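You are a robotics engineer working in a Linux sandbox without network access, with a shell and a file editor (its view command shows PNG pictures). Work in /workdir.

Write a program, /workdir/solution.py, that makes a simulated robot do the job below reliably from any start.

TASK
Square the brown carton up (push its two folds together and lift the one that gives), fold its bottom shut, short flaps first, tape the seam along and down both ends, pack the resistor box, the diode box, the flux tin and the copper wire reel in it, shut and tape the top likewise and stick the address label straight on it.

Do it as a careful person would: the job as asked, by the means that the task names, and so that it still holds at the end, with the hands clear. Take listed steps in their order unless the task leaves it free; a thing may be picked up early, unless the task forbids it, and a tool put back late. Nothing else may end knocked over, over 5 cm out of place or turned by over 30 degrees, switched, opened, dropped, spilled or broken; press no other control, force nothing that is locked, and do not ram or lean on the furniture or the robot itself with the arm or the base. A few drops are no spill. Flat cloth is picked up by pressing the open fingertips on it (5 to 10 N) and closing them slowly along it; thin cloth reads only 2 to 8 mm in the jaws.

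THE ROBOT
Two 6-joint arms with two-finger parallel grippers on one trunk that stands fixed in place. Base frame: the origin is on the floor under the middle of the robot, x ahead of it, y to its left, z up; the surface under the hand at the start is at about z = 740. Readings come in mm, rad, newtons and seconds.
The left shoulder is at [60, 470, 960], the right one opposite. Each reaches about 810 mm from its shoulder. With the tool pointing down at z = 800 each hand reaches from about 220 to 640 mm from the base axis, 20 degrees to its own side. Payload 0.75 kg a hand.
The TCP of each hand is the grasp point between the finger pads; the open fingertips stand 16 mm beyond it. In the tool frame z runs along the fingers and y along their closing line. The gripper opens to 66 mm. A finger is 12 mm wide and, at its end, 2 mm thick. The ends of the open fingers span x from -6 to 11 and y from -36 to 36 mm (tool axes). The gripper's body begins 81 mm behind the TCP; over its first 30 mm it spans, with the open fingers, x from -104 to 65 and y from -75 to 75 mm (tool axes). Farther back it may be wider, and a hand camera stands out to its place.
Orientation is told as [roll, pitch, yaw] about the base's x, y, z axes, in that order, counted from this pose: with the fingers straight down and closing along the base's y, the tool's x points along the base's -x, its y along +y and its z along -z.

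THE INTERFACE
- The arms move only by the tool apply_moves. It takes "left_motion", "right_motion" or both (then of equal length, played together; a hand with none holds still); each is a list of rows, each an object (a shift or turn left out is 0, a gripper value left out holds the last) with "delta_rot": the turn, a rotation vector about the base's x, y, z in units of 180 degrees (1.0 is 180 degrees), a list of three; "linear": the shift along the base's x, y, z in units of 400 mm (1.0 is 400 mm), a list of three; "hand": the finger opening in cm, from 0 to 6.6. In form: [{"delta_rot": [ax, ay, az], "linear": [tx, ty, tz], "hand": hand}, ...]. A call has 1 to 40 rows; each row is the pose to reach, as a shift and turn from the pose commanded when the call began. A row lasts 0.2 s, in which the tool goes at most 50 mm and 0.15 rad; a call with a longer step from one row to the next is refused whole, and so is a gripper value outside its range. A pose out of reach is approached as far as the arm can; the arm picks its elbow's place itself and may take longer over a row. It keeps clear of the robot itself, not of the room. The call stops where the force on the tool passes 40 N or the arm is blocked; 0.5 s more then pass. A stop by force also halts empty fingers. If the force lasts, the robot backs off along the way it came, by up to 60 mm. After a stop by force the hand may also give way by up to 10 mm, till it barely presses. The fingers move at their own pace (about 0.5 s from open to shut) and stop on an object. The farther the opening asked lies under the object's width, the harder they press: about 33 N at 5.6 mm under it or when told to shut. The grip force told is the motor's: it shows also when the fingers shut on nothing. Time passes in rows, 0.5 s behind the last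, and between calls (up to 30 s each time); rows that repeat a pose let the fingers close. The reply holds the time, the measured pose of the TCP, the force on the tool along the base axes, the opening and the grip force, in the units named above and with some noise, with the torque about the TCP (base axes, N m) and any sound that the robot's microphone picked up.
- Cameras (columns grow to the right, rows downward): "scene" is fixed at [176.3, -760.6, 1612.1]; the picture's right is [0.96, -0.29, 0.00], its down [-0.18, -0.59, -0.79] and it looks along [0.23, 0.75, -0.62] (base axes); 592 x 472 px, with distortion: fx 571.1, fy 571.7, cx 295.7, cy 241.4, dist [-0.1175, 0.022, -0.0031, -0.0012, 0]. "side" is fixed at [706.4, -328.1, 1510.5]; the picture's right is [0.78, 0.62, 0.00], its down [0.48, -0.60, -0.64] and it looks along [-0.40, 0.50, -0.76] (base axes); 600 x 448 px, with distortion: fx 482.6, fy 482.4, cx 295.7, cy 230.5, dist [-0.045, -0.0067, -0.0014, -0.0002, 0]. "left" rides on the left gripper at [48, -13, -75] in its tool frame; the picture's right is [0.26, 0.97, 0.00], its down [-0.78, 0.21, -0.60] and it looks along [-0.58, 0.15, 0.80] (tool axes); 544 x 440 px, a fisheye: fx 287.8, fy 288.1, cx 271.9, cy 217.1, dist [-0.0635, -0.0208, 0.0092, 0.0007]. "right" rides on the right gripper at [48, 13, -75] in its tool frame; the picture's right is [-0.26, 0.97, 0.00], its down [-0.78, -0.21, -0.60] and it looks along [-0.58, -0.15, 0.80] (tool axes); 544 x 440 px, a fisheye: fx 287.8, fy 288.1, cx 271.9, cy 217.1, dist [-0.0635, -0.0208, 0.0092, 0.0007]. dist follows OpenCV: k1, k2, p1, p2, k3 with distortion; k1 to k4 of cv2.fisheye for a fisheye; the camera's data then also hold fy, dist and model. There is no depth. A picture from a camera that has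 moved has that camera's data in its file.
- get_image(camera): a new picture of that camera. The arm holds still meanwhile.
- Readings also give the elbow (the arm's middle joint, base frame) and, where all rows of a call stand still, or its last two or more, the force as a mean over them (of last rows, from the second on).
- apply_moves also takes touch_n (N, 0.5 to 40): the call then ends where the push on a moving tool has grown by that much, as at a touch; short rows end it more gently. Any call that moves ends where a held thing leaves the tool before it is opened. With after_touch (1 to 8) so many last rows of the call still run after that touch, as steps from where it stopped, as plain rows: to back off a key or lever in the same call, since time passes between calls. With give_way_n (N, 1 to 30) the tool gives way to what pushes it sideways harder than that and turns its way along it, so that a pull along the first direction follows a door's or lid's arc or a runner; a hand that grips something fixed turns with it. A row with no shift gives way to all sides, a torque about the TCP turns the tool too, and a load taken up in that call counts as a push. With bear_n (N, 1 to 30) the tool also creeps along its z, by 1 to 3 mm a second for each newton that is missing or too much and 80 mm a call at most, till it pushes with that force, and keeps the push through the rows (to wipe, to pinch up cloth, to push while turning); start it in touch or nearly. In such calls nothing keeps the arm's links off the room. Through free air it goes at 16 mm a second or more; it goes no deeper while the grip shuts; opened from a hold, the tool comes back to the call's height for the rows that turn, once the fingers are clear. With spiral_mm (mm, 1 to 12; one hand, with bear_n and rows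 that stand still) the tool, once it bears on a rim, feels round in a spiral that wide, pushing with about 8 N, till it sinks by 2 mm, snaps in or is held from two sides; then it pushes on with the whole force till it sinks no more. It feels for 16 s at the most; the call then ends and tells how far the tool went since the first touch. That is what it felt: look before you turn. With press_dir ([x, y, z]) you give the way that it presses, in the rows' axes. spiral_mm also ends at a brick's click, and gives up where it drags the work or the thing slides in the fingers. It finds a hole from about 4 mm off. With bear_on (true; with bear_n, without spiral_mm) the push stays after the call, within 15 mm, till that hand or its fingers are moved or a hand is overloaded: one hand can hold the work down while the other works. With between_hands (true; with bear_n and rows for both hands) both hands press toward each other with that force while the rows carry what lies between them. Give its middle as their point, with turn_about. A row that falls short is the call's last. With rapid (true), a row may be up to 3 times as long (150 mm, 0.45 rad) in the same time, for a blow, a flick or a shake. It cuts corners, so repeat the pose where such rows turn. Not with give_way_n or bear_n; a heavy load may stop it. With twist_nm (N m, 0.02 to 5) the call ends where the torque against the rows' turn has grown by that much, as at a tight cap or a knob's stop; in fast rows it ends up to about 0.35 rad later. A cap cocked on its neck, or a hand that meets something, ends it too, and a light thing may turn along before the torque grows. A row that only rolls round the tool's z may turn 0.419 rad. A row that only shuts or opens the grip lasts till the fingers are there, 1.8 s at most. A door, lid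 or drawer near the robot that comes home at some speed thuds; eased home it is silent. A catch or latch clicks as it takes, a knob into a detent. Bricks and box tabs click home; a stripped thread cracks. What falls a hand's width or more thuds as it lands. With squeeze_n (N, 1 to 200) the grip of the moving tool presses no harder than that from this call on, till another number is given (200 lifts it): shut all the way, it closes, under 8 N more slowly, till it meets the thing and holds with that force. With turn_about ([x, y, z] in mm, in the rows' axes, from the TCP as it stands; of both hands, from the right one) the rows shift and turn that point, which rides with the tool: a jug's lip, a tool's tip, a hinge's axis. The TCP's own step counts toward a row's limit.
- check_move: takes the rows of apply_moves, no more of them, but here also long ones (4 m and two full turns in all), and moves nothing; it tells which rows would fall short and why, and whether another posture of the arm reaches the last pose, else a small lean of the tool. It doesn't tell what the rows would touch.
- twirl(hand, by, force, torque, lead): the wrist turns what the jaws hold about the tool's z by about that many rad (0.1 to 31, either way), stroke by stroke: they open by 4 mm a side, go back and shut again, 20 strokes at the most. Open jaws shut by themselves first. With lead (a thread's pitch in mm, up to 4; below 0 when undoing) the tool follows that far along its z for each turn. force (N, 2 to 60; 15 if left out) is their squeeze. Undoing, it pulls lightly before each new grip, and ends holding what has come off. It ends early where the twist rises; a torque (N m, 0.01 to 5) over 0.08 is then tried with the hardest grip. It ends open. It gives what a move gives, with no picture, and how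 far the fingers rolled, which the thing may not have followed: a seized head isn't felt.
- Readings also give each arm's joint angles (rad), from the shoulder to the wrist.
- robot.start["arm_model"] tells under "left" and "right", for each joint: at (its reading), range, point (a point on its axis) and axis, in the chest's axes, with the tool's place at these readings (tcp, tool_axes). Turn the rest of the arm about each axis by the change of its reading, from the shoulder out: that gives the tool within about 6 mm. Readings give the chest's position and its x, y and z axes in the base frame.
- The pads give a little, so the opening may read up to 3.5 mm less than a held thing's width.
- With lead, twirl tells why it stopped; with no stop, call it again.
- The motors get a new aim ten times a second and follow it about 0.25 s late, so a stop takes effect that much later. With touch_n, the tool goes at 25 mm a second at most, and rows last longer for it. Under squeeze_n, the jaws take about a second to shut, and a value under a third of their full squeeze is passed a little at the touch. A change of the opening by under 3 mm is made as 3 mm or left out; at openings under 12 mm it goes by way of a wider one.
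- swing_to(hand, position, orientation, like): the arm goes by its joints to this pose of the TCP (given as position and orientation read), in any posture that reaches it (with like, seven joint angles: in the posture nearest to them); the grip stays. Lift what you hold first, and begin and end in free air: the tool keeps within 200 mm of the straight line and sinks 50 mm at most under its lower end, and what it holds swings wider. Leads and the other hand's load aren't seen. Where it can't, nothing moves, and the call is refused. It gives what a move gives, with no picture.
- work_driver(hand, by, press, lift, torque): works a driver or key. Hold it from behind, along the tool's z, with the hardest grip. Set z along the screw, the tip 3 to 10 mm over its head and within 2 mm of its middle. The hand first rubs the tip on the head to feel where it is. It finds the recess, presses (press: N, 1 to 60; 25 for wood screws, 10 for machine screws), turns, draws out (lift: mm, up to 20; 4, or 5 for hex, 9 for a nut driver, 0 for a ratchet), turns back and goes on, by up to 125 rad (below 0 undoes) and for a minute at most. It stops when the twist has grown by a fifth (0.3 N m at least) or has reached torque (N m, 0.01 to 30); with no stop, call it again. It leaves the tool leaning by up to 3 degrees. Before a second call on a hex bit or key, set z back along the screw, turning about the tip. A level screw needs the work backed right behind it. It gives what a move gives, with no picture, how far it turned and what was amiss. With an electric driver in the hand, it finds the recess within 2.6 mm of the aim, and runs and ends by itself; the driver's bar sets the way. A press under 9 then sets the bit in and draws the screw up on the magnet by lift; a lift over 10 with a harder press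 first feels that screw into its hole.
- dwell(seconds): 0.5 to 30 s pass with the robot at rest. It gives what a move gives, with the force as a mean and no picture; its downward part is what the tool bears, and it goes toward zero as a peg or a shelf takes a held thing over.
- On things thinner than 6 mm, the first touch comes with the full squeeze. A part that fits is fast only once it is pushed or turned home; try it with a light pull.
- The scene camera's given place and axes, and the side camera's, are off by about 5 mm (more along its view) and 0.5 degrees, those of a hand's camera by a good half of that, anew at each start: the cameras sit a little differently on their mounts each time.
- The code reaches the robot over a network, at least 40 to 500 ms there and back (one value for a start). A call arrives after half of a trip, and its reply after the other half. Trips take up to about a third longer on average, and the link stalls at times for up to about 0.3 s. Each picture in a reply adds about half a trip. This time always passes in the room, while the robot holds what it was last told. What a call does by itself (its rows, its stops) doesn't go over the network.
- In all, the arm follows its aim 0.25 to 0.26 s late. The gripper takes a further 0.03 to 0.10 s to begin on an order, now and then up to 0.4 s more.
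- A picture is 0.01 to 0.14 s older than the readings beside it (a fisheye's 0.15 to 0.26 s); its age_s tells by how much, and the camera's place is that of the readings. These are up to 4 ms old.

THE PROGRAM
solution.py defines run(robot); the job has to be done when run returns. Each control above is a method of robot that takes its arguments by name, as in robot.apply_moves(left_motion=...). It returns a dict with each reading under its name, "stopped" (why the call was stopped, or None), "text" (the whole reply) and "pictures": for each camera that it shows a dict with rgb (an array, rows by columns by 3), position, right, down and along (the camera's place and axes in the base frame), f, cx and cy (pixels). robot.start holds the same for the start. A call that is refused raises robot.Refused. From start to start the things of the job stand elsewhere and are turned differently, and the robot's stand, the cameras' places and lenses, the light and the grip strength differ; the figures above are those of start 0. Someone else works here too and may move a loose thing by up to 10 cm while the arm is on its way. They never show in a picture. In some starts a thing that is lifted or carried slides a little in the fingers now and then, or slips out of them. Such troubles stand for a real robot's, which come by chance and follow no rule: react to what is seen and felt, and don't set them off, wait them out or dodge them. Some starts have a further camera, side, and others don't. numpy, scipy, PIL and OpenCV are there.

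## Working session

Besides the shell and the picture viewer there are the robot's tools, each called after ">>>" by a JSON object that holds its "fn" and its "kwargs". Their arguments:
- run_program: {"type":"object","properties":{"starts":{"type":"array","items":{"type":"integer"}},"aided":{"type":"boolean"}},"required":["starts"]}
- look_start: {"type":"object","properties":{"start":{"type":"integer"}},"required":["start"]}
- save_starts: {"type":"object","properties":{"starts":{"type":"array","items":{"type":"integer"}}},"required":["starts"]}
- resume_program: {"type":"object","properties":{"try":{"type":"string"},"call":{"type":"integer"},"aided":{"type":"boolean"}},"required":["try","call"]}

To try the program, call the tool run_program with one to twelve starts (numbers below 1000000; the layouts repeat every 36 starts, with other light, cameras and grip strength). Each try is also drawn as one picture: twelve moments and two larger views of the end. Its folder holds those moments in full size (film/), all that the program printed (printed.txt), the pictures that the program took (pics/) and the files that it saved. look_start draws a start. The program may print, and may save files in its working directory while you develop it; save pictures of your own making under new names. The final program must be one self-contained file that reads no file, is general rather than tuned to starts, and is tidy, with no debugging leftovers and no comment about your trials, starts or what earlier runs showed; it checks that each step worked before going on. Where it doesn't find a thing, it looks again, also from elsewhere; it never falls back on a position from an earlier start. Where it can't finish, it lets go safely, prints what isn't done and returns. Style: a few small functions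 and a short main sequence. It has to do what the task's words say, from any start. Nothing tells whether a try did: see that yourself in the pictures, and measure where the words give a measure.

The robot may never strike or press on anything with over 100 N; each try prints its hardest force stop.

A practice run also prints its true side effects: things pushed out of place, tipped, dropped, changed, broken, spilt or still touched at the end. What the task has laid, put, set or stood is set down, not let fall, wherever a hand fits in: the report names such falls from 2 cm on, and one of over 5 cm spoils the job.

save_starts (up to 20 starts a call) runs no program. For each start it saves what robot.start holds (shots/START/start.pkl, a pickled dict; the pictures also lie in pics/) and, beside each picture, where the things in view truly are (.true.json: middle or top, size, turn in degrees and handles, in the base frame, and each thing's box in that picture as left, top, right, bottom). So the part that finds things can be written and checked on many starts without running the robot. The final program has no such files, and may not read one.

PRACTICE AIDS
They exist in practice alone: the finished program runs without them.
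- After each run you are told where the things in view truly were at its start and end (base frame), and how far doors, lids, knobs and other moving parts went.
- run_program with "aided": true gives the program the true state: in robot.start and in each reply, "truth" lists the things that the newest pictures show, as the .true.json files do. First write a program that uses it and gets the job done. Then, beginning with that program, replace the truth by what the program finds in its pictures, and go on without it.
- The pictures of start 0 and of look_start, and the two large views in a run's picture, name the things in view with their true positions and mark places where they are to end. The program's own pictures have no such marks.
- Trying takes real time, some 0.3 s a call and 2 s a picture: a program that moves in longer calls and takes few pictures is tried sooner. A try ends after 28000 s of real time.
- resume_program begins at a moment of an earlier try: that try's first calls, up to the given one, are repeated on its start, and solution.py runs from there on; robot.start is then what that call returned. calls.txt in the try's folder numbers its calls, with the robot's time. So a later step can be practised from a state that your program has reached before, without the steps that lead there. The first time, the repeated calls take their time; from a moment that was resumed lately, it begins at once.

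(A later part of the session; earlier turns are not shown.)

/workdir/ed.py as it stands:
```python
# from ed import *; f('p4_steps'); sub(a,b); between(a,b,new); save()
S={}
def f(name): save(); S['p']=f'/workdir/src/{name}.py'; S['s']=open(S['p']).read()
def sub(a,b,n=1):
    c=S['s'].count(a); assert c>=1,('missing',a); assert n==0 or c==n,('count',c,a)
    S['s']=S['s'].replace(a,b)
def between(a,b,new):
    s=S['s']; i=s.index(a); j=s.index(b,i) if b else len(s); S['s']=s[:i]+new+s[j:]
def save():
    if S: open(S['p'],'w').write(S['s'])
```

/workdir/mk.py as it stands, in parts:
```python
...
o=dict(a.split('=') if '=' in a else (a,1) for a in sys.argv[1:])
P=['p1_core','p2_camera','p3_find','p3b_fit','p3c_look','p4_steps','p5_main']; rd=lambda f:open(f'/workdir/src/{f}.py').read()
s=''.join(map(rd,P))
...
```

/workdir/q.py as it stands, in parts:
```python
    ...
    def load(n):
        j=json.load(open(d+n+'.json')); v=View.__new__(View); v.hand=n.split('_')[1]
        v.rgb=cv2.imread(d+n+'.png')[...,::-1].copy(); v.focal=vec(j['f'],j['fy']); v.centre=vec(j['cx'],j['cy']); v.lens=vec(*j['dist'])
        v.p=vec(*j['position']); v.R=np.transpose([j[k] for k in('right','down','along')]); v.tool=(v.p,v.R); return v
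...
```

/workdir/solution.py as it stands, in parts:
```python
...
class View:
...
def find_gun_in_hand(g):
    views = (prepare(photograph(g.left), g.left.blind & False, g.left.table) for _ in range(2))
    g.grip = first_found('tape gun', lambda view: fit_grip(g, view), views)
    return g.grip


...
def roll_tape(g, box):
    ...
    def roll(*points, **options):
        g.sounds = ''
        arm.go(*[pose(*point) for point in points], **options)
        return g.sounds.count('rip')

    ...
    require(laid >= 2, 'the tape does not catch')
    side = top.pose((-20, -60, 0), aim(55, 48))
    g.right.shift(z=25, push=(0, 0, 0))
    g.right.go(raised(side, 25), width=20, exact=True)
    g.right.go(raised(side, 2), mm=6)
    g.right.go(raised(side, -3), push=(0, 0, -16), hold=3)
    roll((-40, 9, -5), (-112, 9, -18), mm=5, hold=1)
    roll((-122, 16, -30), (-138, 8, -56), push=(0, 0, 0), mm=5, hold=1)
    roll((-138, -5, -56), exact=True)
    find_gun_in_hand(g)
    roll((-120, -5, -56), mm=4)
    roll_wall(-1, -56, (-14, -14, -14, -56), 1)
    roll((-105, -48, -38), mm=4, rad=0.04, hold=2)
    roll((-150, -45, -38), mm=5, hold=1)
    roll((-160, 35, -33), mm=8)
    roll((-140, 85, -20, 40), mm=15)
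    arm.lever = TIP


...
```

```bash
cd /workdir && cat runs/122_start4005/printed.txt | cut -c1-200; grep -E " grip " runs/127_start4005/dev.txt | cut -c1-170; grep -n "def fit_grip" -B3 -A45 src/p3b_fit.py; cat runs/12[256]_start*/printed.txt | cut -c1-75 | sed 's/[0-9]\+/N/g' | sort | uniq -c | sort -rn
```

```text
square the carton up: stopped in row 3 (left hand): the force on the tool passed its limit at 42 N (the readings are from after the stop); the commanded pose is now the measured one
square the carton up: a fingertip slides over its fold
344 tape/take_gun/find_gun_in_hand grip TRUE a117 107,-39,227 GOT a119 114,-34,221 q144 0.2s
347 tape/roll_tape/find_gun_in_hand grip TRUE a118 109,-42,227 GOT a119 114,-34,221 q130 0.2s
370 tape/roll_tape/find_gun_in_hand grip TRUE a115 105,-42,221 GOT None q67 0.2s
372 tape/roll_tape/find_gun_in_hand grip TRUE a115 105,-39,221 GOT None q56 0.2s
376 withdraw/put_gun_back/find_gun_in_hand grip TRUE a116 101,-43,230 GOT a117 109,-34,229 q118 0.2s
438 tape/take_gun/find_gun_in_hand grip TRUE a116 100,-40,228 GOT a117 107,-33,224 q142 0.2s
443 tape/take_gun/find_gun_in_hand grip TRUE a123 125,-37,216 GOT a124 131,-34,209 q145 0.2s
449 tape/roll_tape/find_gun_in_hand grip TRUE a124 128,-41,216 GOT a124 131,-34,210 q133 0.2s
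468 tape/roll_tape/find_gun_in_hand grip TRUE a121 124,-40,210 GOT None q46 0.2s
470 tape/roll_tape/find_gun_in_hand grip TRUE a121 124,-39,209 GOT None q69 0.2s
474 withdraw/put_gun_back/find_gun_in_hand grip TRUE a122 123,-43,218 GOT a122 128,-33,216 q128 0.2s
535 tape/take_gun/find_gun_in_hand grip TRUE a116 101,-39,228 GOT a118 109,-33,223 q144 0.2s
539 tape/take_gun/find_gun_in_hand grip TRUE a123 126,-39,216 GOT a124 132,-34,209 q146 0.2s
543 tape/roll_tape/find_gun_in_hand grip TRUE a124 130,-39,216 GOT a124 133,-34,209 q137 0.2s
562 tape/roll_tape/find_gun_in_hand grip TRUE a122 129,-39,208 GOT a122 129,-31,217 q85 0.2s
574 tape/return_gun/put_gun_back/find_gun_in_hand grip TRUE a123 128,-47,217 GOT a124 134,-33,217 q102 0.2s
240-            return gun
241-
242-
243:def fit_grip(g, view):
244-    """The angle that the gun has swung by in the jaws, and its roller in the tool frame."""
245-    p, R = view.tool
246-    score = pattern_score(HELD_GUN, [view], lambda points, ways: p + in_hand(points, ways) @ R.T)
247-    way = search(score, round_about(vec(112, -105, -18, -3), (30, 25, 2, 16), 6000), vec(0.2, 0.4, 0.15, 0.3), ROUNDS)
248-    if score(way[None], 3).max() > 0.7:
249-        return way[0], in_hand(ROLLER, way[None])[0]
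250-
251-
252-# ---------------------------------------------------------------- fitting the carton
253-
254-def in_sight(eye, pieces, blocks):
255-    """The pieces that no block hides from an eye."""
256-    p, R, half = map(np.array, zip(*blocks))
257-    start, way = (eye - p)[:, None] @ R, (pieces.mean(1) - eye) @ R + 1e-9
258-    reach = (half[:, None] - 0.3) / abs(way)
259-    enter, leave = (-start / way - reach).max(2), (-start / way + reach).min(2)
260-    return pieces[~(enter < np.minimum(leave, 1)).any(0)]
261-
262-
263-def shares(ends):
264-    """A weight for each piece in a picture, so that pieces on top of each other count once."""
265-    a, b = np.complex64(ends @ (1, 1j)).T
266-    run = b - a + 0.01
267-    off = ((a + b)[:, None] - (a + b)) / (2 * run)
268-    i, j = np.nonzero((abs(off.real) < 0.5) & (abs(off.imag) < 6 / abs(run)))
269-    return 1 / np.bincount(i, np.exp(-(off.imag[i, j] * abs(run[j])) ** 2 / 8) * np.cos(np.angle(run[i] / run[j])) ** 8)
270-
271-
272-def carton_score(box, views, doubt=0.0):
273-    """A function that tells, in pixels of edge, how well a carton of this shape fits at ways near its own."""
274-    plates = carton_plates(box.shape)
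275-    edges = edges_of(plates)
276-    pieces = strokes(edges[norm(edges[:, 1] - edges[:, 0]) > 6])
277-    shown = [in_sight(box.local(view.p), pieces, plates) for view in views]
278-    weights = [shares(view.pixels(box.p + its @ box.R.T)) for view, its in zip(views, shown)]
279-
280-    def score(ways, level):
281-        rows = [on_edges(view, placed(its, ways, box.p[2]), level) for view, its in zip(views, shown)]
282-        return np.array([(found - doubt * in_view) * length @ w for (found, in_view, length), w in zip(rows, weights)])
283-    return score
284-
285-
286-def merit(box, views, level=3, doubt=0.0):
287-    return carton_score(box, views, doubt)(vec([*box.p[:2], box.yaw]), level).sum()
288-
      5 pack the goods: it is not in the fingers
      4 tip the carton over: stopped in row N (right hand): the force on the tool p
      4 stick the label on: stopped in row N (right hand): the arm was blocked (ha
      3 tape the seam: stopped in row N (left hand): the held thing left the tool;
      3 square the carton up: stopped in row N (right hand): the force on the tool 
      2 pack the goods: stopped in row N (left hand): the held thing left the tool;
      2 move the diode box out of the way: stopped in row N (left hand): the force 
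      1 tape the seam: the tape gun is not to be seen
      1 square the carton up: stopped in row N (left hand): the force on the tool p
      1 square the carton up: a fingertip slides over its fold
      1 square the carton up: a finger has slipped off its fold
      1 move the resistor box out of the way: stopped in row N (left hand): the hel
      1 move the resistor box out of the way: it is not where it was put
      1 move the resistor box out of the way: it is not in the fingers
      1 move the flux tin out of the way: it is not in the fingers
      1 move the diode box out of the way: it is not in the fingers
      1 Not done: tip the carton over, and all that comes after it.
      1 Not done: stick the label on, and all that comes after it.
```

```bash
cd /workdir && python3 - <<'E'
import pickle,cv2,numpy as np
L=pickle.load(open('runs/127_start4005/log.pkl','rb'))
I=[cv2.resize(e['views'][0]['picture']['rgb'][...,::-1],None,fx=.7,fy=.7) for e in L if e['kind']=='grip' and e['call'] in (347,370,562)]
cv2.imwrite('v/a.png',np.hstack(I))
E
grep -n "HELD_GUN" -A8 src/p3b_fit.py | head -40; grep -h " grip TRUE" runs/12*/dev.txt runs/11[789]*/dev.txt | grep roll_tape | sed 's/.* q\([0-9]*\) .*/\1/' | sort -n | head -30 | tr '\n' ' '
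```

```text
126:HELD_GUN = ([strokes([(-36.3, -33, -29), (-36.3, 23, -29), (-36.3, -33, -25.5), (-36.3, 23, -25.5),
127-                      (-36.3, 23, -29), (0, 23, -29), (-152, -25, -10), (-152, -11, -10),
128-                      (-145, -7.2, -11), (-45, -7.2, -11), (-145, -28.8, -11), (-45, -28.8, -11)]),
129-             circle(39, 9.5, 26, 53, 125, 188, 8), circle(39, 9.5, -23, 53.3, 90, 135, 4)],
130-            [(rectangle(-96, -18, -13, 51, 7), 'maroon', True), (circle(39, 9.5, 18, 53, 120, 165, 4), 'orange', True),
131-             (strokes([(-147, -3, -13), (-45, -3, -13), (-157, -25, -10), (-157, -11, -10)]), 'maroon', False)])
132-
133-
134-def tipped_gun(pitch):
--
246:    score = pattern_score(HELD_GUN, [view], lambda points, ways: p + in_hand(points, ways) @ R.T)
247-    way = search(score, round_about(vec(112, -105, -18, -3), (30, 25, 2, 16), 6000), vec(0.2, 0.4, 0.15, 0.3), ROUNDS)
248-    if score(way[None], 3).max() > 0.7:
249-        return way[0], in_hand(ROLLER, way[None])[0]
250-
251-
252-# ---------------------------------------------------------------- fitting the carton
253-
254-def in_sight(eye, pieces, blocks):
46 56 67 67 68 69 74 77 82 83 83 83 84 84 85 86 90 90 90 90 91 91 91 92 93 93 94 95 95 96 
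```

View /workdir/v/a.png

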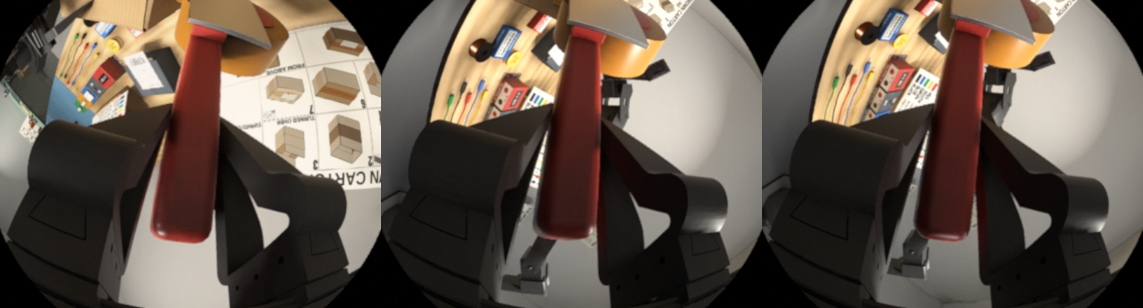

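```bash
cd /workdir && python3 - <<'E'
from ed import *
f('p4_steps')
sub("""    roll((-138, -5, -56), exact=True)
    find_gun_in_hand(g)
""","""    roll((-138, -5, -56), exact=True)
    with contextlib.suppress(Setback):
        find_gun_in_hand(g)
""")
save()
E
python3 mk.py final && cp solution.py final_v4.py && diff final_v3.py final_v4.py; python3 -m pyflakes solution.py 2>/dev/null; awk 'length>120' solution.py | wc -l
```

```text
1198,1199c1198,1201
<     good, label = g.known[name], g.label
<     if max(best_grasp(hand, good, fixtures(g))[0] for hand in HANDS) < 4:
---
>     for _ in range(2):
>         good, label = g.known[name], g.label
>         if max(best_grasp(hand, good, fixtures(g))[0] for hand in HANDS) >= 4:
>             return
1205c1207,1208
<         find_good(g, name)
---
>         if norm(find_good(g, name).p - good.p) > 10:
>             return
1702,1703c1705,1709
<     g.go(station(keys[0], 3), mm=4, hold=2)
<     g.go(*[station(a + (b - a) * t, 3) for a, b in zip(keys, keys[1:]) for t in (1 / 3, 2 / 3, 1)],
---
>     for inward in (-3, -1, 1, 3):
>         g.go(station(keys[0], inward), mm=4, hold=2)
>         if norm(g.right.read('ft_force')) > 24:
>             break
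>     g.go(*[station(a + (b - a) * t, inward) for a, b in zip(keys, keys[1:]) for t in (1 / 3, 2 / 3, 1)],
1961c1967,1968
<     find_gun_in_hand(g)
---
>     with contextlib.suppress(Setback):
>         find_gun_in_hand(g)
0
```

>>> {"fn": "run_program", "kwargs": {"starts": [4092,4103,4104,4105,4106,4107,4108,4109,4110,4111,4112,4113]}}

```text
start 4092: the program ran to its end; ended at 1676 s after 860 calls; force stops 0; side effects: none; picture: runs/131_start4092/film.png
truly, at the start (base frame, mm): resistor box middle [359.0, 74.0, 755.0], turned -103.0 degrees; brown carton inside top [445.0, 395.0, 818.0], turned -90.0 degrees; diode box middle [467.0, 33.0, 754.0], turned -85.0 degrees; flux tin middle [447.0, -55.0, 753.0], turned 159.0 degrees; copper wire reel middle [333.0, -67.0, 756.0], turned -12.0 degrees; address label middle [558.0, 74.0, 815.0], turned -93.0 degrees; brown carton left bottom flap middle [405.0, 430.0, 748.0], turned to 0.0 degrees (shut 90.0, open 0.0); brown carton front bottom flap middle [401.0, 395.0, 742.0], turned to 0.0 degrees (shut 90.0, open 0.0); brown carton left wall middle [490.0, 430.0, 748.0], turned to 2.0 degrees (shut 90.0, open 0.0); black banana plug middle [379.0, -142.0, 746.0], turned 90.0 degrees; red tape gun middle [491.0, 591.0, 769.0], turned 1.0 degrees; green banana plug middle [348.0, -175.0, 746.0], turned 90.0 degrees; brown carton right bottom flap middle [405.0, 210.0, 744.0], turned to -0.0 degrees (shut 90.0, open 0.0); blue banana plug middle [441.0, -139.0, 746.0], turned 90.0 degrees; brown carton back bottom flap middle [401.0, 245.0, 751.0], turned to 0.0 degrees (shut 90.0, open 0.0); brown carton left top flap middle [575.0, 430.0, 748.0], turned to 0.0 degrees (shut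 90.0, open 0.0)
truly, at the end (base frame, mm): brown carton middle [417.0, 116.0, 792.0], turned -147.0 degrees; resistor box middle [368.0, 140.0, 761.0], turned -54.0 degrees; brown carton inside top [375.0, 181.0, 748.0], turned -147.0 degrees; diode box middle [424.0, 163.0, 761.0], turned -55.0 degrees; flux tin middle [312.0, 187.0, 760.0], turned -11.0 degrees; address label middle [390.0, 152.0, 845.0], turned -56.0 degrees; green banana plug middle [348.0, -175.0, 746.0], turned 90.0 degrees; brown carton back top flap middle [349.0, 210.0, 843.0], turned to 90.2 degrees (shut 90.0, open 0.0); red banana plug middle [410.0, -177.0, 746.0], turned 90.0 degrees; brown carton left top flap middle [436.0, 218.0, 834.0], turned to 97.4 degrees (shut 90.0, open 0.0); black banana plug middle [379.0, -142.0, 746.0], turned 90.0 degrees; brown carton back wall middle [328.0, 242.0, 792.0], turned to 92.6 degrees (shut 90.0, open 0.0); blue banana plug middle [441.0, -139.0, 746.0], turned 90.0 degrees; yellow banana plug middle [472.0, -173.0, 746.0], turned 90.0 degrees; brown carton left wall middle [467.0, 240.0, 792.0], turned to 87.4 degrees (shut 90.0, open 0.0); brown carton front top flap middle [396.0, 149.0, 843.0], turned to 90.5 degrees (shut 90.0, open 0.0)
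truly, parts that move: brown carton left bottom flap turns from 90 (shut) to 0 (open) degrees: 0 at the start, 0 to 161.8 on the way, 89.7 at the end; brown carton front bottom flap turns from 90 (shut) to 0 (open) degrees: 0 at the start, -4.2 to 90.5 on the way, 90 at the end; brown carton left wall turns from 90 (shut) to 0 (open) degrees: 2 at the start, 2 to 135 on the way, 87.4 at the end; brown carton right bottom flap turns from 90 (shut) to 0 (open) degrees: -0 at the start, -0 to 167.5 on the way, 89.7 at the end; brown carton back bottom flap turns from 90 (shut) to 0 (open) degrees: 0 at the start, -7.4 to 90.6 on the way, 90 at the end; brown carton left top flap turns from 90 (shut) to 0 (open) degrees: 0 at the start, -7.9 to 162.6 on the way, 97.4 at the end; brown carton right wall turns from 90 (shut) to 0 (open) degrees: 2 at the start, 2 to 135 on the way, 87.4 at the end; brown carton back wall turns from 90 (shut) to 0 (open) degrees: 178 at the start, 45 to 178 on the way, 92.6 at the end

start 4103: the program ran to its end; ended at 1643 s after 839 calls; force stops 0; side effects: none; picture: runs/131_start4103/film.png
truly, at the start (base frame, mm): resistor box middle [300.0, 16.0, 755.0], turned -114.0 degrees; brown carton inside top [382.0, 325.0, 818.0], turned -84.0 degrees; diode box middle [432.0, -15.0, 754.0], turned -75.0 degrees; flux tin middle [415.0, -111.0, 753.0], turned -58.0 degrees; copper wire reel middle [317.0, -85.0, 756.0], turned -82.0 degrees; address label middle [550.0, 10.0, 815.0], turned -85.0 degrees; black banana plug middle [329.0, -192.0, 746.0], turned 90.0 degrees; brown carton right bottom flap middle [360.0, 137.0, 744.0], turned to -0.0 degrees (shut 90.0, open 0.0); blue banana plug middle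 [391.0, -189.0, 746.0], turned 90.0 degrees; brown carton left bottom flap middle [338.0, 356.0, 748.0], turned to 0.0 degrees (shut 90.0, open 0.0); brown carton front bottom flap middle [338.0, 321.0, 742.0], turned to 0.0 degrees (shut 90.0, open 0.0); brown carton left wall middle [422.0, 364.0, 748.0], turned to 2.0 degrees (shut 90.0, open 0.0); brown carton back bottom flap middle [353.0, 171.0, 751.0], turned to 0.0 degrees (shut 90.0, open 0.0); brown carton right wall middle [445.0, 145.0, 744.0], turned to 2.0 degrees (shut 90.0, open 0.0); red banana plug middle [360.0, -227.0, 746.0], turned 90.0 degrees; label feeder middle [576.0, 12.0, 777.0], turned -85.0 degrees
truly, at the end (base frame, mm): brown carton middle [411.0, 126.0, 792.0], turned -146.0 degrees; resistor box middle [360.0, 145.0, 761.0], turned -55.0 degrees; brown carton inside top [368.0, 190.0, 748.0], turned -146.0 degrees; diode box middle [413.0, 171.0, 760.0], turned -54.0 degrees; copper wire reel middle [356.0, 234.0, 762.0], turned 147.0 degrees; address label middle [381.0, 161.0, 845.0], turned -55.0 degrees; green banana plug middle [298.0, -225.0, 746.0], turned 90.0 degrees; red banana plug middle [360.0, -227.0, 746.0], turned 90.0 degrees; black banana plug middle [329.0, -192.0, 746.0], turned 90.0 degrees; brown carton back top flap middle [341.0, 218.0, 843.0], turned to 90.2 degrees (shut 90.0, open 0.0); blue banana plug middle [391.0, -189.0, 746.0], turned 90.0 degrees; yellow banana plug middle [422.0, -223.0, 746.0], turned 90.0 degrees; brown carton left top flap middle [427.0, 228.0, 835.0], turned to 95.5 degrees (shut 90.0, open 0.0); brown carton back wall middle [320.0, 250.0, 792.0], turned to 92.5 degrees (shut 90.0, open 0.0); brown carton left wall middle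 [458.0, 251.0, 792.0], turned to 87.5 degrees (shut 90.0, open 0.0); brown carton front top flap middle [390.0, 158.0, 843.0], turned to 90.5 degrees (shut 90.0, open 0.0)
truly, parts that move: brown carton right bottom flap turns from 90 (shut) to 0 (open) degrees: -0 at the start, -0 to 170 on the way, 89.7 at the end; brown carton left bottom flap turns from 90 (shut) to 0 (open) degrees: 0 at the start, 0 to 166 on the way, 89.7 at the end; brown carton front bottom flap turns from 90 (shut) to 0 (open) degrees: 0 at the start, -3.5 to 90.5 on the way, 90 at the end; brown carton left wall turns from 90 (shut) to 0 (open) degrees: 2 at the start, 2 to 135 on the way, 87.5 at the end; brown carton back bottom flap turns from 90 (shut) to 0 (open) degrees: 0 at the start, -7.4 to 90.6 on the way, 90 at the end; brown carton right wall turns from 90 (shut) to 0 (open) degrees: 2 at the start, 2 to 135 on the way, 87.5 at the end; brown carton back wall turns from 90 (shut) to 0 (open) degrees: 178 at the start, 45 to 178 on the way, 92.5 at the end; brown carton back top flap turns from 90 (shut) to 0 (open) degrees: 0 at the start, -99 to 90.6 on the way, 90.2 at the end

start 4104: the program ran to its end; ended at 1058 s after 575 calls; force stops 2, the hardest at 42 N; side effects: none; picture: runs/131_start4104/film.png
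truly, at the start (base frame, mm): resistor box middle [322.0, 143.0, 755.0], turned 92.0 degrees; brown carton inside top [443.0, 332.0, 818.0], turned -81.0 degrees; diode box middle [362.0, 38.0, 754.0], turned -105.0 degrees; flux tin middle [406.0, -71.0, 753.0], turned -173.0 degrees; copper wire reel middle [325.0, -79.0, 756.0], turned 95.0 degrees; address label middle [490.0, -16.0, 815.0], turned -94.0 degrees; brown carton left wall middle [482.0, 373.0, 748.0], turned to 2.0 degrees (shut 90.0, open 0.0); brown carton left bottom flap middle [398.0, 360.0, 748.0], turned to 0.0 degrees (shut 90.0, open 0.0); label feeder middle [516.0, -17.0, 777.0], turned -94.0 degrees; red tape gun middle [452.0, 548.0, 769.0], turned 3.0 degrees; brown carton front bottom flap middle [400.0, 325.0, 742.0], turned to 0.0 degrees (shut 90.0, open 0.0); brown carton left top flap middle [566.0, 386.0, 748.0], turned to 0.0 degrees (shut 90.0, open 0.0); brown carton front top flap middle [575.0, 352.0, 742.0], turned to 0.0 degrees (shut 90.0, open 0.0); brown carton right bottom flap middle [432.0, 143.0, 744.0], turned to -0.0 degrees (shut 90.0, open 0.0); blue banana plug middle [391.0, -188.0, 746.0], turned 90.0 degrees; black banana plug middle [329.0, -191.0, 746.0], turned 90.0 degrees
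truly, at the end (base frame, mm): resistor box middle [313.0, -14.0, 755.0], turned 91.0 degrees; brown carton inside top [319.0, 495.0, 818.0], turned -93.0 degrees; diode box middle [384.0, -36.0, 754.0], turned 1.0 degrees; flux tin middle [405.0, -97.0, 753.0], turned 173.0 degrees; copper wire reel middle [344.0, -98.0, 756.0], turned -160.0 degrees; address label middle [490.0, -17.0, 815.0], turned -93.0 degrees; brown carton right wall middle [355.0, 309.0, 759.0], turned to 12.8 degrees (shut 90.0, open 0.0); brown carton right top flap middle [440.0, 306.0, 759.0], turned to 0.9 degrees (shut 90.0, open 0.0); brown carton back wall middle [357.0, 347.0, 779.0], turned to 167.2 degrees (shut 90.0, open 0.0); brown carton back top flap middle [446.0, 343.0, 779.0], turned to -0.7 degrees (shut 90.0, open 0.0); brown carton right bottom flap middle [271.0, 314.0, 759.0], turned to 0.9 degrees (shut 90.0, open 0.0); brown carton back bottom flap middle [268.0, 351.0, 780.0], turned to -0.8 degrees (shut 90.0, open 0.0); label feeder middle [516.0, -17.0, 777.0], turned -94.0 degrees; green banana plug middle [298.0, -224.0, 746.0], turned 90.0 degrees; red banana plug middle [360.0, -226.0, 746.0], turned 90.0 degrees; black banana plug middle [329.0, -191.0, 746.0], turned 90.0 degrees
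truly, parts that move: brown carton left wall turns from 90 (shut) to 0 (open) degrees: 2 at the start, 2 to 114.4 on the way, 12.8 at the end; brown carton left bottom flap turns from 90 (shut) to 0 (open) degrees: 0 at the start, -6.5 to 0.3 on the way, 0.2 at the end; brown carton front bottom flap turns from 90 (shut) to 0 (open) degrees: 0 at the start, 0 to 7.2 on the way, 0.2 at the end; brown carton left top flap turns from 90 (shut) to 0 (open) degrees: 0 at the start, -0.4 to 1 on the way, 1 at the end; brown carton front top flap turns from 90 (shut) to 0 (open) degrees: 0 at the start, 0 to 0.8 on the way, 0.1 at the end; brown carton right bottom flap turns from 90 (shut) to 0 (open) degrees: -0 at the start, -0 to 0.9 on the way, 0.9 at the end; brown carton back bottom flap turns from 90 (shut) to 0 (open) degrees: 0 at the start, -3 to 0 on the way, -0.8 at the end; brown carton back wall turns from 90 (shut) to 0 (open) degrees: 178 at the start, 65.6 to 178 on the way, 167.2 at the end
square the carton up: stopped in row 5 (left hand): the force on the tool passed its limit at 40 N (the readings are from after the stop); the commanded pose is now the measured one
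square the carton up: stopped in row 2 (left hand): the force on the tool passed its limit at 42 N (the readings are from after the stop); the commanded pose is now the measured one
square the carton up: it has sprung back
square the carton up: the flat carton does not slide into place
square the carton up: the flat carton does not slide into place
Not done: square the carton up, and all that comes after it.

start 4105: the program ran to its end; ended at 1582 s after 788 calls; force stops 0; side effects: none; picture: runs/131_start4105/film.png
truly, at the start (base frame, mm): resistor box middle [595.0, 183.0, 755.0], turned -86.0 degrees; brown carton inside top [376.0, 333.0, 818.0], turned -88.0 degrees; diode box middle [393.0, -93.0, 754.0], turned -174.0 degrees; flux tin middle [307.0, 23.0, 753.0], turned -7.0 degrees; copper wire reel middle [471.0, 22.0, 756.0], turned -63.0 degrees; address label middle [575.0, -29.0, 815.0], turned -92.0 degrees; brown carton left bottom flap middle [335.0, 367.0, 748.0], turned to 0.0 degrees (shut 90.0, open 0.0); brown carton left wall middle [420.0, 370.0, 748.0], turned to 2.0 degrees (shut 90.0, open 0.0); brown carton front bottom flap middle [332.0, 332.0, 742.0], turned to 0.0 degrees (shut 90.0, open 0.0); brown carton left top flap middle [505.0, 372.0, 748.0], turned to 0.0 degrees (shut 90.0, open 0.0); brown carton front top flap middle [510.0, 337.0, 742.0], turned to 0.0 degrees (shut 90.0, open 0.0); red tape gun middle [498.0, 543.0, 769.0], turned -2.0 degrees; brown carton back bottom flap middle [336.0, 182.0, 751.0], turned to 0.0 degrees (shut 90.0, open 0.0); brown carton back wall middle [425.0, 185.0, 751.0], turned to 178.0 degrees (shut 90.0, open 0.0); wiring chart middle [687.0, -390.0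, 894.0], turned -90.0 degrees; brown carton right bottom flap middle [341.0, 147.0, 744.0], turned to -0.0 degrees (shut 90.0, open 0.0)
truly, at the end (base frame, mm): brown carton middle [420.0, 121.0, 792.0], turned -146.0 degrees; resistor box middle [369.0, 140.0, 761.0], turned -55.0 degrees; brown carton inside top [377.0, 185.0, 748.0], turned -146.0 degrees; diode box middle [424.0, 168.0, 760.0], turned -54.0 degrees; flux tin middle [316.0, 195.0, 760.0], turned 99.0 degrees; copper wire reel middle [367.0, 229.0, 762.0], turned 50.0 degrees; address label middle [394.0, 155.0, 845.0], turned -56.0 degrees; green banana plug middle [298.0, -225.0, 746.0], turned 90.0 degrees; red banana plug middle [360.0, -227.0, 746.0], turned 90.0 degrees; black banana plug middle [329.0, -192.0, 746.0], turned 90.0 degrees; blue banana plug middle [391.0, -189.0, 746.0], turned 90.0 degrees; brown carton back top flap middle [351.0, 213.0, 843.0], turned to 90.2 degrees (shut 90.0, open 0.0); yellow banana plug middle [422.0, -223.0, 746.0], turned 90.0 degrees; brown carton left top flap middle [437.0, 223.0, 834.0], turned to 98.3 degrees (shut 90.0, open 0.0); brown carton back wall middle [329.0, 245.0, 792.0], turned to 92.5 degrees (shut 90.0, open 0.0); brown carton front top flap middle [399.0, 153.0, 843.0], turned to 90.5 degrees (shut 90.0, open 0.0)
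truly, parts that move: brown carton left bottom flap turns from 90 (shut) to 0 (open) degrees: 0 at the start, 0 to 165.1 on the way, 89.7 at the end; brown carton left wall turns from 90 (shut) to 0 (open) degrees: 2 at the start, 2 to 135 on the way, 87.5 at the end; brown carton front bottom flap turns from 90 (shut) to 0 (open) degrees: 0 at the start, -1.5 to 90.5 on the way, 90 at the end; brown carton left top flap turns from 90 (shut) to 0 (open) degrees: 0 at the start, -6 to 164.3 on the way, 98.3 at the end; brown carton front top flap turns from 90 (shut) to 0 (open) degrees: 0 at the start, -94.5 to 90.5 on the way, 90.5 at the end; brown carton back bottom flap turns from 90 (shut) to 0 (open) degrees: 0 at the start, -7.1 to 90.5 on the way, 90 at the end; brown carton back wall turns from 90 (shut) to 0 (open) degrees: 178 at the start, 45 to 178 on the way, 92.5 at the end; brown carton right bottom flap turns from 90 (shut) to 0 (open) degrees: -0 at the start, -0 to 163.4 on the way, 89.7 at the end

start 4106: the program ran to its end; ended at 2010 s after 843 calls; force stops 0; side effects: none; picture: runs/131_start4106/film.png
truly, at the start (base frame, mm): resistor box middle [321.0, 31.0, 755.0], turned 27.0 degrees; brown carton inside top [405.0, 357.0, 818.0], turned -88.0 degrees; diode box middle [442.0, 46.0, 754.0], turned -68.0 degrees; flux tin middle [444.0, -86.0, 753.0], turned -33.0 degrees; copper wire reel middle [354.0, -105.0, 756.0], turned 40.0 degrees; address label middle [545.0, -37.0, 815.0], turned -79.0 degrees; brown carton left bottom flap middle [363.0, 391.0, 748.0], turned to 0.0 degrees (shut 90.0, open 0.0); brown carton front bottom flap middle [360.0, 355.0, 742.0], turned to 0.0 degrees (shut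 90.0, open 0.0); brown carton left wall middle [448.0, 393.0, 748.0], turned to 2.0 degrees (shut 90.0, open 0.0); red tape gun middle [456.0, 549.0, 769.0], turned -1.0 degrees; brown carton left top flap middle [533.0, 395.0, 748.0], turned to 0.0 degrees (shut 90.0, open 0.0); brown carton back bottom flap middle [364.0, 206.0, 751.0], turned to 0.0 degrees (shut 90.0, open 0.0); brown carton front top flap middle [538.0, 360.0, 742.0], turned to 0.0 degrees (shut 90.0, open 0.0); brown carton back wall middle [453.0, 208.0, 751.0], turned to 178.0 degrees (shut 90.0, open 0.0); brown carton right wall middle [454.0, 173.0, 744.0], turned to 2.0 degrees (shut 90.0, open 0.0); black banana plug middle [329.0, -192.0, 746.0], turned 90.0 degrees
truly, at the end (base frame, mm): brown carton middle [414.0, 127.0, 792.0], turned -145.0 degrees; resistor box middle [362.0, 146.0, 761.0], turned 127.0 degrees; brown carton inside top [370.0, 190.0, 748.0], turned -145.0 degrees; diode box middle [413.0, 172.0, 760.0], turned -53.0 degrees; flux tin middle [314.0, 200.0, 760.0], turned 122.0 degrees; copper wire reel middle [356.0, 232.0, 762.0], turned -132.0 degrees; address label middle [385.0, 159.0, 845.0], turned -56.0 degrees; green banana plug middle [298.0, -225.0, 746.0], turned 90.0 degrees; red banana plug middle [360.0, -227.0, 746.0], turned 90.0 degrees; black banana plug middle [329.0, -192.0, 746.0], turned 90.0 degrees; blue banana plug middle [391.0, -189.0, 746.0], turned 90.0 degrees; brown carton back top flap middle [343.0, 218.0, 843.0], turned to 90.2 degrees (shut 90.0, open 0.0); yellow banana plug middle [422.0, -223.0, 746.0], turned 90.0 degrees; brown carton left top flap middle [429.0, 229.0, 835.0], turned to 95.8 degrees (shut 90.0, open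 0.0); brown carton back wall middle [321.0, 250.0, 792.0], turned to 92.5 degrees (shut 90.0, open 0.0); brown carton left wall middle [460.0, 252.0, 792.0], turned to 87.5 degrees (shut 90.0, open 0.0)
truly, parts that move: brown carton left bottom flap turns from 90 (shut) to 0 (open) degrees: 0 at the start, 0 to 162.6 on the way, 89.7 at the end; brown carton front bottom flap turns from 90 (shut) to 0 (open) degrees: 0 at the start, -0.5 to 90.5 on the way, 90 at the end; brown carton left wall turns from 90 (shut) to 0 (open) degrees: 2 at the start, 2 to 135 on the way, 87.5 at the end; brown carton left top flap turns from 90 (shut) to 0 (open) degrees: 0 at the start, -9.7 to 164 on the way, 95.8 at the end; brown carton back bottom flap turns from 90 (shut) to 0 (open) degrees: 0 at the start, -8.4 to 90.6 on the way, 90 at the end; brown carton front top flap turns from 90 (shut) to 0 (open) degrees: 0 at the start, -97.2 to 90.5 on the way, 90.5 at the end; brown carton back wall turns from 90 (shut) to 0 (open) degrees: 178 at the start, 45 to 178 on the way, 92.5 at the end; brown carton right wall turns from 90 (shut) to 0 (open) degrees: 2 at the start, 2 to 135 on the way, 87.5 at the end

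start 4107: the program ran to its end; ended at 1775 s after 856 calls; force stops 0; side effects: none; picture: runs/131_start4107/film.png
truly, at the start (base frame, mm): resistor box middle [330.0, 1.0, 755.0], turned -151.0 degrees; brown carton inside top [414.0, 334.0, 818.0], turned -96.0 degrees; diode box middle [479.0, 17.0, 754.0], turned -110.0 degrees; flux tin middle [473.0, -76.0, 753.0], turned 138.0 degrees; copper wire reel middle [341.0, -102.0, 756.0], turned 139.0 degrees; address label middle [584.0, -27.0, 815.0], turned -84.0 degrees; brown carton left wall middle [462.0, 364.0, 748.0], turned to 2.0 degrees (shut 90.0, open 0.0); brown carton left bottom flap middle [377.0, 373.0, 748.0], turned to 0.0 degrees (shut 90.0, open 0.0); brown carton front bottom flap middle [370.0, 339.0, 742.0], turned to 0.0 degrees (shut 90.0, open 0.0); brown carton left top flap middle [546.0, 356.0, 748.0], turned to 0.0 degrees (shut 90.0, open 0.0); brown carton front top flap middle [546.0, 320.0, 742.0], turned to 0.0 degrees (shut 90.0, open 0.0); black banana plug middle [329.0, -191.0, 746.0], turned 90.0 degrees; blue banana plug middle [391.0, -188.0, 746.0], turned 90.0 degrees; brown carton back wall middle [442.0, 180.0, 751.0], turned to 178.0 degrees (shut 90.0, open 0.0); brown carton back bottom flap middle [354.0, 190.0, 751.0], turned to 0.0 degrees (shut 90.0, open 0.0); green banana plug middle [298.0, -224.0, 746.0], turned 90.0 degrees
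truly, at the end (base frame, mm): brown carton middle [431.0, 119.0, 792.0], turned -147.0 degrees; resistor box middle [381.0, 141.0, 761.0], turned 126.0 degrees; brown carton inside top [388.0, 183.0, 748.0], turned -147.0 degrees; diode box middle [428.0, 163.0, 760.0], turned -56.0 degrees; flux tin middle [336.0, 192.0, 760.0], turned -50.0 degrees; copper wire reel middle [380.0, 222.0, 762.0], turned -66.0 degrees; address label middle [404.0, 149.0, 845.0], turned -57.0 degrees; green banana plug middle [298.0, -224.0, 746.0], turned 90.0 degrees; red banana plug middle [360.0, -226.0, 746.0], turned 90.0 degrees; black banana plug middle [329.0, -191.0, 746.0], turned 90.0 degrees; blue banana plug middle [391.0, -188.0, 746.0], turned 90.0 degrees; brown carton back top flap middle [362.0, 212.0, 843.0], turned to 90.3 degrees (shut 90.0, open 0.0); yellow banana plug middle [422.0, -222.0, 746.0], turned 90.0 degrees; brown carton left top flap middle [449.0, 220.0, 833.0], turned to 99.0 degrees (shut 90.0, open 0.0); brown carton back wall middle [341.0, 243.0, 792.0], turned to 92.5 degrees (shut 90.0, open 0.0); brown carton left wall middle [479.0, 242.0, 792.0], turned to 87.5 degrees (shut 90.0, open 0.0)
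truly, parts that move: brown carton left wall turns from 90 (shut) to 0 (open) degrees: 2 at the start, 2 to 135 on the way, 87.5 at the end; brown carton left bottom flap turns from 90 (shut) to 0 (open) degrees: 0 at the start, 0 to 166.9 on the way, 89.7 at the end; brown carton front bottom flap turns from 90 (shut) to 0 (open) degrees: 0 at the start, -1.5 to 90.6 on the way, 90 at the end; brown carton left top flap turns from 90 (shut) to 0 (open) degrees: 0 at the start, -8.9 to 165.3 on the way, 99 at the end; brown carton front top flap turns from 90 (shut) to 0 (open) degrees: 0 at the start, -98.6 to 90.6 on the way, 90.6 at the end; brown carton back wall turns from 90 (shut) to 0 (open) degrees: 178 at the start, 45 to 178 on the way, 92.5 at the end; brown carton back bottom flap turns from 90 (shut) to 0 (open) degrees: 0 at the start, -7.8 to 90.7 on the way, 90 at the end; brown carton right bottom flap turns from 90 (shut) to 0 (open) degrees: -0 at the start, -0 to 168.9 on the way, 89.8 at the end
pack the goods: stopped in row 5 (left hand): the held thing left the tool; the commanded pose is now the measured one

start 4108: the program ran to its end; ended at 1518 s after 778 calls; force stops 0; side effects: none; picture: runs/131_start4108/film.png
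truly, at the start (base frame, mm): resistor box middle [323.0, 25.0, 755.0], turned 44.0 degrees; brown carton inside top [478.0, 351.0, 818.0], turned -113.0 degrees; diode box middle [432.0, 20.0, 754.0], turned -8.0 degrees; flux tin middle [405.0, -77.0, 753.0], turned 132.0 degrees; copper wire reel middle [312.0, -112.0, 756.0], turned -17.0 degrees; address label middle [579.0, -29.0, 815.0], turned -86.0 degrees; brown carton left bottom flap middle [454.0, 399.0, 748.0], turned to 0.0 degrees (shut 90.0, open 0.0); brown carton front bottom flap middle [437.0, 368.0, 742.0], turned to 0.0 degrees (shut 90.0, open 0.0); black banana plug middle [329.0, -192.0, 746.0], turned 90.0 degrees; blue banana plug middle [391.0, -189.0, 746.0], turned 90.0 degrees; red tape gun middle [448.0, 546.0, 769.0], turned 5.0 degrees; red banana plug middle [360.0, -227.0, 746.0], turned 90.0 degrees; green banana plug middle [298.0, -225.0, 746.0], turned 90.0 degrees; yellow banana plug middle [422.0, -223.0, 746.0], turned 90.0 degrees; brown carton left wall middle [533.0, 366.0, 748.0], turned to 2.0 degrees (shut 90.0, open 0.0); brown carton back bottom flap middle [378.0, 230.0, 751.0], turned to 0.0 degrees (shut 90.0, open 0.0)
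truly, at the end (base frame, mm): brown carton middle [420.0, 125.0, 792.0], turned -148.0 degrees; resistor box middle [371.0, 148.0, 761.0], turned -55.0 degrees; brown carton inside top [379.0, 190.0, 748.0], turned -148.0 degrees; diode box middle [423.0, 172.0, 760.0], turned -56.0 degrees; flux tin middle [324.0, 206.0, 760.0], turned -39.0 degrees; copper wire reel middle [368.0, 237.0, 762.0], turned -164.0 degrees; address label middle [393.0, 159.0, 845.0], turned -54.0 degrees; green banana plug middle [298.0, -225.0, 746.0], turned 90.0 degrees; red banana plug middle [360.0, -227.0, 746.0], turned 90.0 degrees; black banana plug middle [329.0, -192.0, 746.0], turned 90.0 degrees; brown carton back top flap middle [353.0, 220.0, 843.0], turned to 90.1 degrees (shut 90.0, open 0.0); blue banana plug middle [391.0, -189.0, 746.0], turned 90.0 degrees; yellow banana plug middle [422.0, -223.0, 746.0], turned 90.0 degrees; brown carton left top flap middle [440.0, 226.0, 836.0], turned to 95.2 degrees (shut 90.0, open 0.0); brown carton back wall middle [333.0, 252.0, 792.0], turned to 92.6 degrees (shut 90.0, open 0.0); red tape gun middle [429.0, 541.0, 769.0], turned 6.0 degrees
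truly, parts that move: brown carton left bottom flap turns from 90 (shut) to 0 (open) degrees: 0 at the start, 0 to 162.9 on the way, 89.7 at the end; brown carton front bottom flap turns from 90 (shut) to 0 (open) degrees: 0 at the start, -1.9 to 90.4 on the way, 90 at the end; brown carton left wall turns from 90 (shut) to 0 (open) degrees: 2 at the start, 2 to 135 on the way, 87.4 at the end; brown carton back bottom flap turns from 90 (shut) to 0 (open) degrees: 0 at the start, -6.4 to 90.5 on the way, 90 at the end; brown carton right wall turns from 90 (shut) to 0 (open) degrees: 2 at the start, 2 to 135 on the way, 87.4 at the end; brown carton right bottom flap turns from 90 (shut) to 0 (open) degrees: -0 at the start, -0 to 160.9 on the way, 89.7 at the end; brown carton right top flap turns from 90 (shut) to 0 (open) degrees: -0 at the start, -0 to 161.2 on the way, 93 at the end; brown carton back wall turns from 90 (shut) to 0 (open) degrees: 178 at the start, 45 to 178 on the way, 92.6 at the end

start 4109: the program ran to its end; ended at 1659 s after 858 calls; force stops 0; side effects: none; picture: runs/131_start4109/film.png
truly, at the start (base frame, mm): resistor box middle [307.0, 37.0, 755.0], turned -112.0 degrees; brown carton inside top [440.0, 340.0, 818.0], turned -86.0 degrees; diode box middle [459.0, 19.0, 754.0], turned -171.0 degrees; flux tin middle [458.0, -87.0, 753.0], turned 157.0 degrees; copper wire reel middle [367.0, -69.0, 756.0], turned -128.0 degrees; address label middle [551.0, -7.0, 815.0], turned -94.0 degrees; brown carton right bottom flap middle [412.0, 153.0, 744.0], turned to -0.0 degrees (shut 90.0, open 0.0); blue banana plug middle [391.0, -189.0, 746.0], turned 90.0 degrees; black banana plug middle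 [329.0, -192.0, 746.0], turned 90.0 degrees; label feeder middle [577.0, -9.0, 777.0], turned -94.0 degrees; brown carton back bottom flap middle [406.0, 188.0, 751.0], turned to 0.0 degrees (shut 90.0, open 0.0); red banana plug middle [360.0, -227.0, 746.0], turned 90.0 degrees; green banana plug middle [298.0, -225.0, 746.0], turned 90.0 degrees; yellow banana plug middle [422.0, -223.0, 746.0], turned 90.0 degrees; brown carton left bottom flap middle [398.0, 372.0, 748.0], turned to 0.0 degrees (shut 90.0, open 0.0); brown carton front bottom flap middle [396.0, 337.0, 742.0], turned to 0.0 degrees (shut 90.0, open 0.0)
truly, at the end (base frame, mm): brown carton middle [426.0, 127.0, 792.0], turned -146.0 degrees; resistor box middle [375.0, 147.0, 761.0], turned -54.0 degrees; brown carton inside top [383.0, 191.0, 748.0], turned -146.0 degrees; diode box middle [427.0, 172.0, 760.0], turned 126.0 degrees; flux tin middle [330.0, 206.0, 759.0], turned -44.0 degrees; copper wire reel middle [373.0, 236.0, 762.0], turned 92.0 degrees; address label middle [401.0, 160.0, 845.0], turned -56.0 degrees; green banana plug middle [298.0, -225.0, 746.0], turned 90.0 degrees; red banana plug middle [360.0, -227.0, 746.0], turned 90.0 degrees; black banana plug middle [329.0, -192.0, 746.0], turned 90.0 degrees; blue banana plug middle [391.0, -189.0, 746.0], turned 90.0 degrees; yellow banana plug middle [422.0, -223.0, 746.0], turned 90.0 degrees; brown carton back top flap middle [356.0, 219.0, 843.0], turned to 90.2 degrees (shut 90.0, open 0.0); brown carton left top flap middle [443.0, 229.0, 834.0], turned to 97.5 degrees (shut 90.0, open 0.0); brown carton back wall middle [335.0, 251.0, 792.0], turned to 92.6 degrees (shut 90.0, open 0.0); red tape gun middle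 [440.0, 553.0, 769.0], turned 1.0 degrees
truly, parts that move: brown carton right bottom flap turns from 90 (shut) to 0 (open) degrees: -0 at the start, -0 to 172 on the way, 89.7 at the end; brown carton back bottom flap turns from 90 (shut) to 0 (open) degrees: 0 at the start, -6.7 to 90.5 on the way, 90 at the end; brown carton left bottom flap turns from 90 (shut) to 0 (open) degrees: 0 at the start, 0 to 166.9 on the way, 89.7 at the end; brown carton front bottom flap turns from 90 (shut) to 0 (open) degrees: 0 at the start, -1.5 to 90.5 on the way, 90 at the end; brown carton back wall turns from 90 (shut) to 0 (open) degrees: 178 at the start, 45 to 178 on the way, 92.6 at the end; brown carton right top flap turns from 90 (shut) to 0 (open) degrees: -0 at the start, -0 to 163.3 on the way, 95 at the end; brown carton back top flap turns from 90 (shut) to 0 (open) degrees: 0 at the start, -97.1 to 90.5 on the way, 90.2 at the end; brown carton right wall turns from 90 (shut) to 0 (open) degrees: 2 at the start, 2 to 135 on the way, 87.4 at the end
put the tape gun back: stopped in row 9 (left hand): the held thing left the tool; the commanded pose is now the measured one
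pack the goods: it is not in the fingers

start 4110: the program ran to its end; ended at 1728 s after 805 calls; force stops 0; side effects: none; picture: runs/131_start4110/film.png
truly, at the start (base frame, mm): resistor box middle [318.0, 26.0, 755.0], turned 92.0 degrees; brown carton inside top [477.0, 347.0, 818.0], turned -119.0 degrees; diode box middle [444.0, 30.0, 754.0], turned -112.0 degrees; flux tin middle [475.0, -75.0, 753.0], turned 89.0 degrees; copper wire reel middle [330.0, -96.0, 756.0], turned -98.0 degrees; address label middle [556.0, 4.0, 815.0], turned -93.0 degrees; brown carton back bottom flap middle [366.0, 237.0, 751.0], turned to 0.0 degrees (shut 90.0, open 0.0); brown carton right bottom flap middle [352.0, 205.0, 744.0], turned to -0.0 degrees (shut 90.0, open 0.0); brown carton front bottom flap middle [439.0, 368.0, 742.0], turned to 0.0 degrees (shut 90.0, open 0.0); brown carton left bottom flap middle [459.0, 397.0, 748.0], turned to 0.0 degrees (shut 90.0, open 0.0); brown carton back wall middle [444.0, 194.0, 751.0], turned to 178.0 degrees (shut 90.0, open 0.0); brown carton right wall middle [426.0, 163.0, 744.0], turned to 2.0 degrees (shut 90.0, open 0.0); black banana plug middle [329.0, -192.0, 746.0], turned 90.0 degrees; blue banana plug middle [391.0, -189.0, 746.0], turned 90.0 degrees; green banana plug middle [298.0, -225.0, 746.0], turned 90.0 degrees; brown carton left wall middle [533.0, 356.0, 748.0], turned to 2.0 degrees (shut 90.0, open 0.0)
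truly, at the end (base frame, mm): brown carton middle [423.0, 127.0, 792.0], turned -146.0 degrees; resistor box middle [373.0, 150.0, 761.0], turned 127.0 degrees; brown carton inside top [380.0, 190.0, 748.0], turned -146.0 degrees; diode box middle [424.0, 171.0, 760.0], turned -56.0 degrees; flux tin middle [325.0, 204.0, 760.0], turned -118.0 degrees; copper wire reel middle [367.0, 238.0, 762.0], turned 58.0 degrees; address label middle [395.0, 167.0, 845.0], turned -55.0 degrees; green banana plug middle [298.0, -225.0, 746.0], turned 90.0 degrees; red banana plug middle [360.0, -227.0, 746.0], turned 90.0 degrees; black banana plug middle [329.0, -192.0, 746.0], turned 90.0 degrees; blue banana plug middle [391.0, -189.0, 746.0], turned 90.0 degrees; yellow banana plug middle [422.0, -223.0, 746.0], turned 90.0 degrees; brown carton back top flap middle [353.0, 218.0, 843.0], turned to 90.1 degrees (shut 90.0, open 0.0); brown carton left top flap middle [439.0, 229.0, 836.0], turned to 94.2 degrees (shut 90.0, open 0.0); brown carton back wall middle [331.0, 250.0, 792.0], turned to 92.6 degrees (shut 90.0, open 0.0); red tape gun middle [425.0, 545.0, 769.0], turned 4.0 degrees
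truly, parts that move: brown carton back bottom flap turns from 90 (shut) to 0 (open) degrees: 0 at the start, -6.6 to 90.5 on the way, 90 at the end; brown carton right bottom flap turns from 90 (shut) to 0 (open) degrees: -0 at the start, -0 to 163.7 on the way, 89.7 at the end; brown carton front bottom flap turns from 90 (shut) to 0 (open) degrees: 0 at the start, -1.5 to 90.4 on the way, 90 at the end; brown carton left bottom flap turns from 90 (shut) to 0 (open) degrees: 0 at the start, 0 to 163.6 on the way, 89.7 at the end; brown carton back wall turns from 90 (shut) to 0 (open) degrees: 178 at the start, 45 to 178 on the way, 92.6 at the end; brown carton right wall turns from 90 (shut) to 0 (open) degrees: 2 at the start, 2 to 135 on the way, 87.4 at the end; brown carton left wall turns from 90 (shut) to 0 (open) degrees: 2 at the start, 2 to 135 on the way, 87.4 at the end; brown carton back top flap turns from 90 (shut) to 0 (open) degrees: 0 at the start, -95.5 to 90.5 on the way, 90.1 at the end

start 4111: the program ran to its end; ended at 1605 s after 842 calls; force stops 0; side effects: none; picture: runs/131_start4111/film.png
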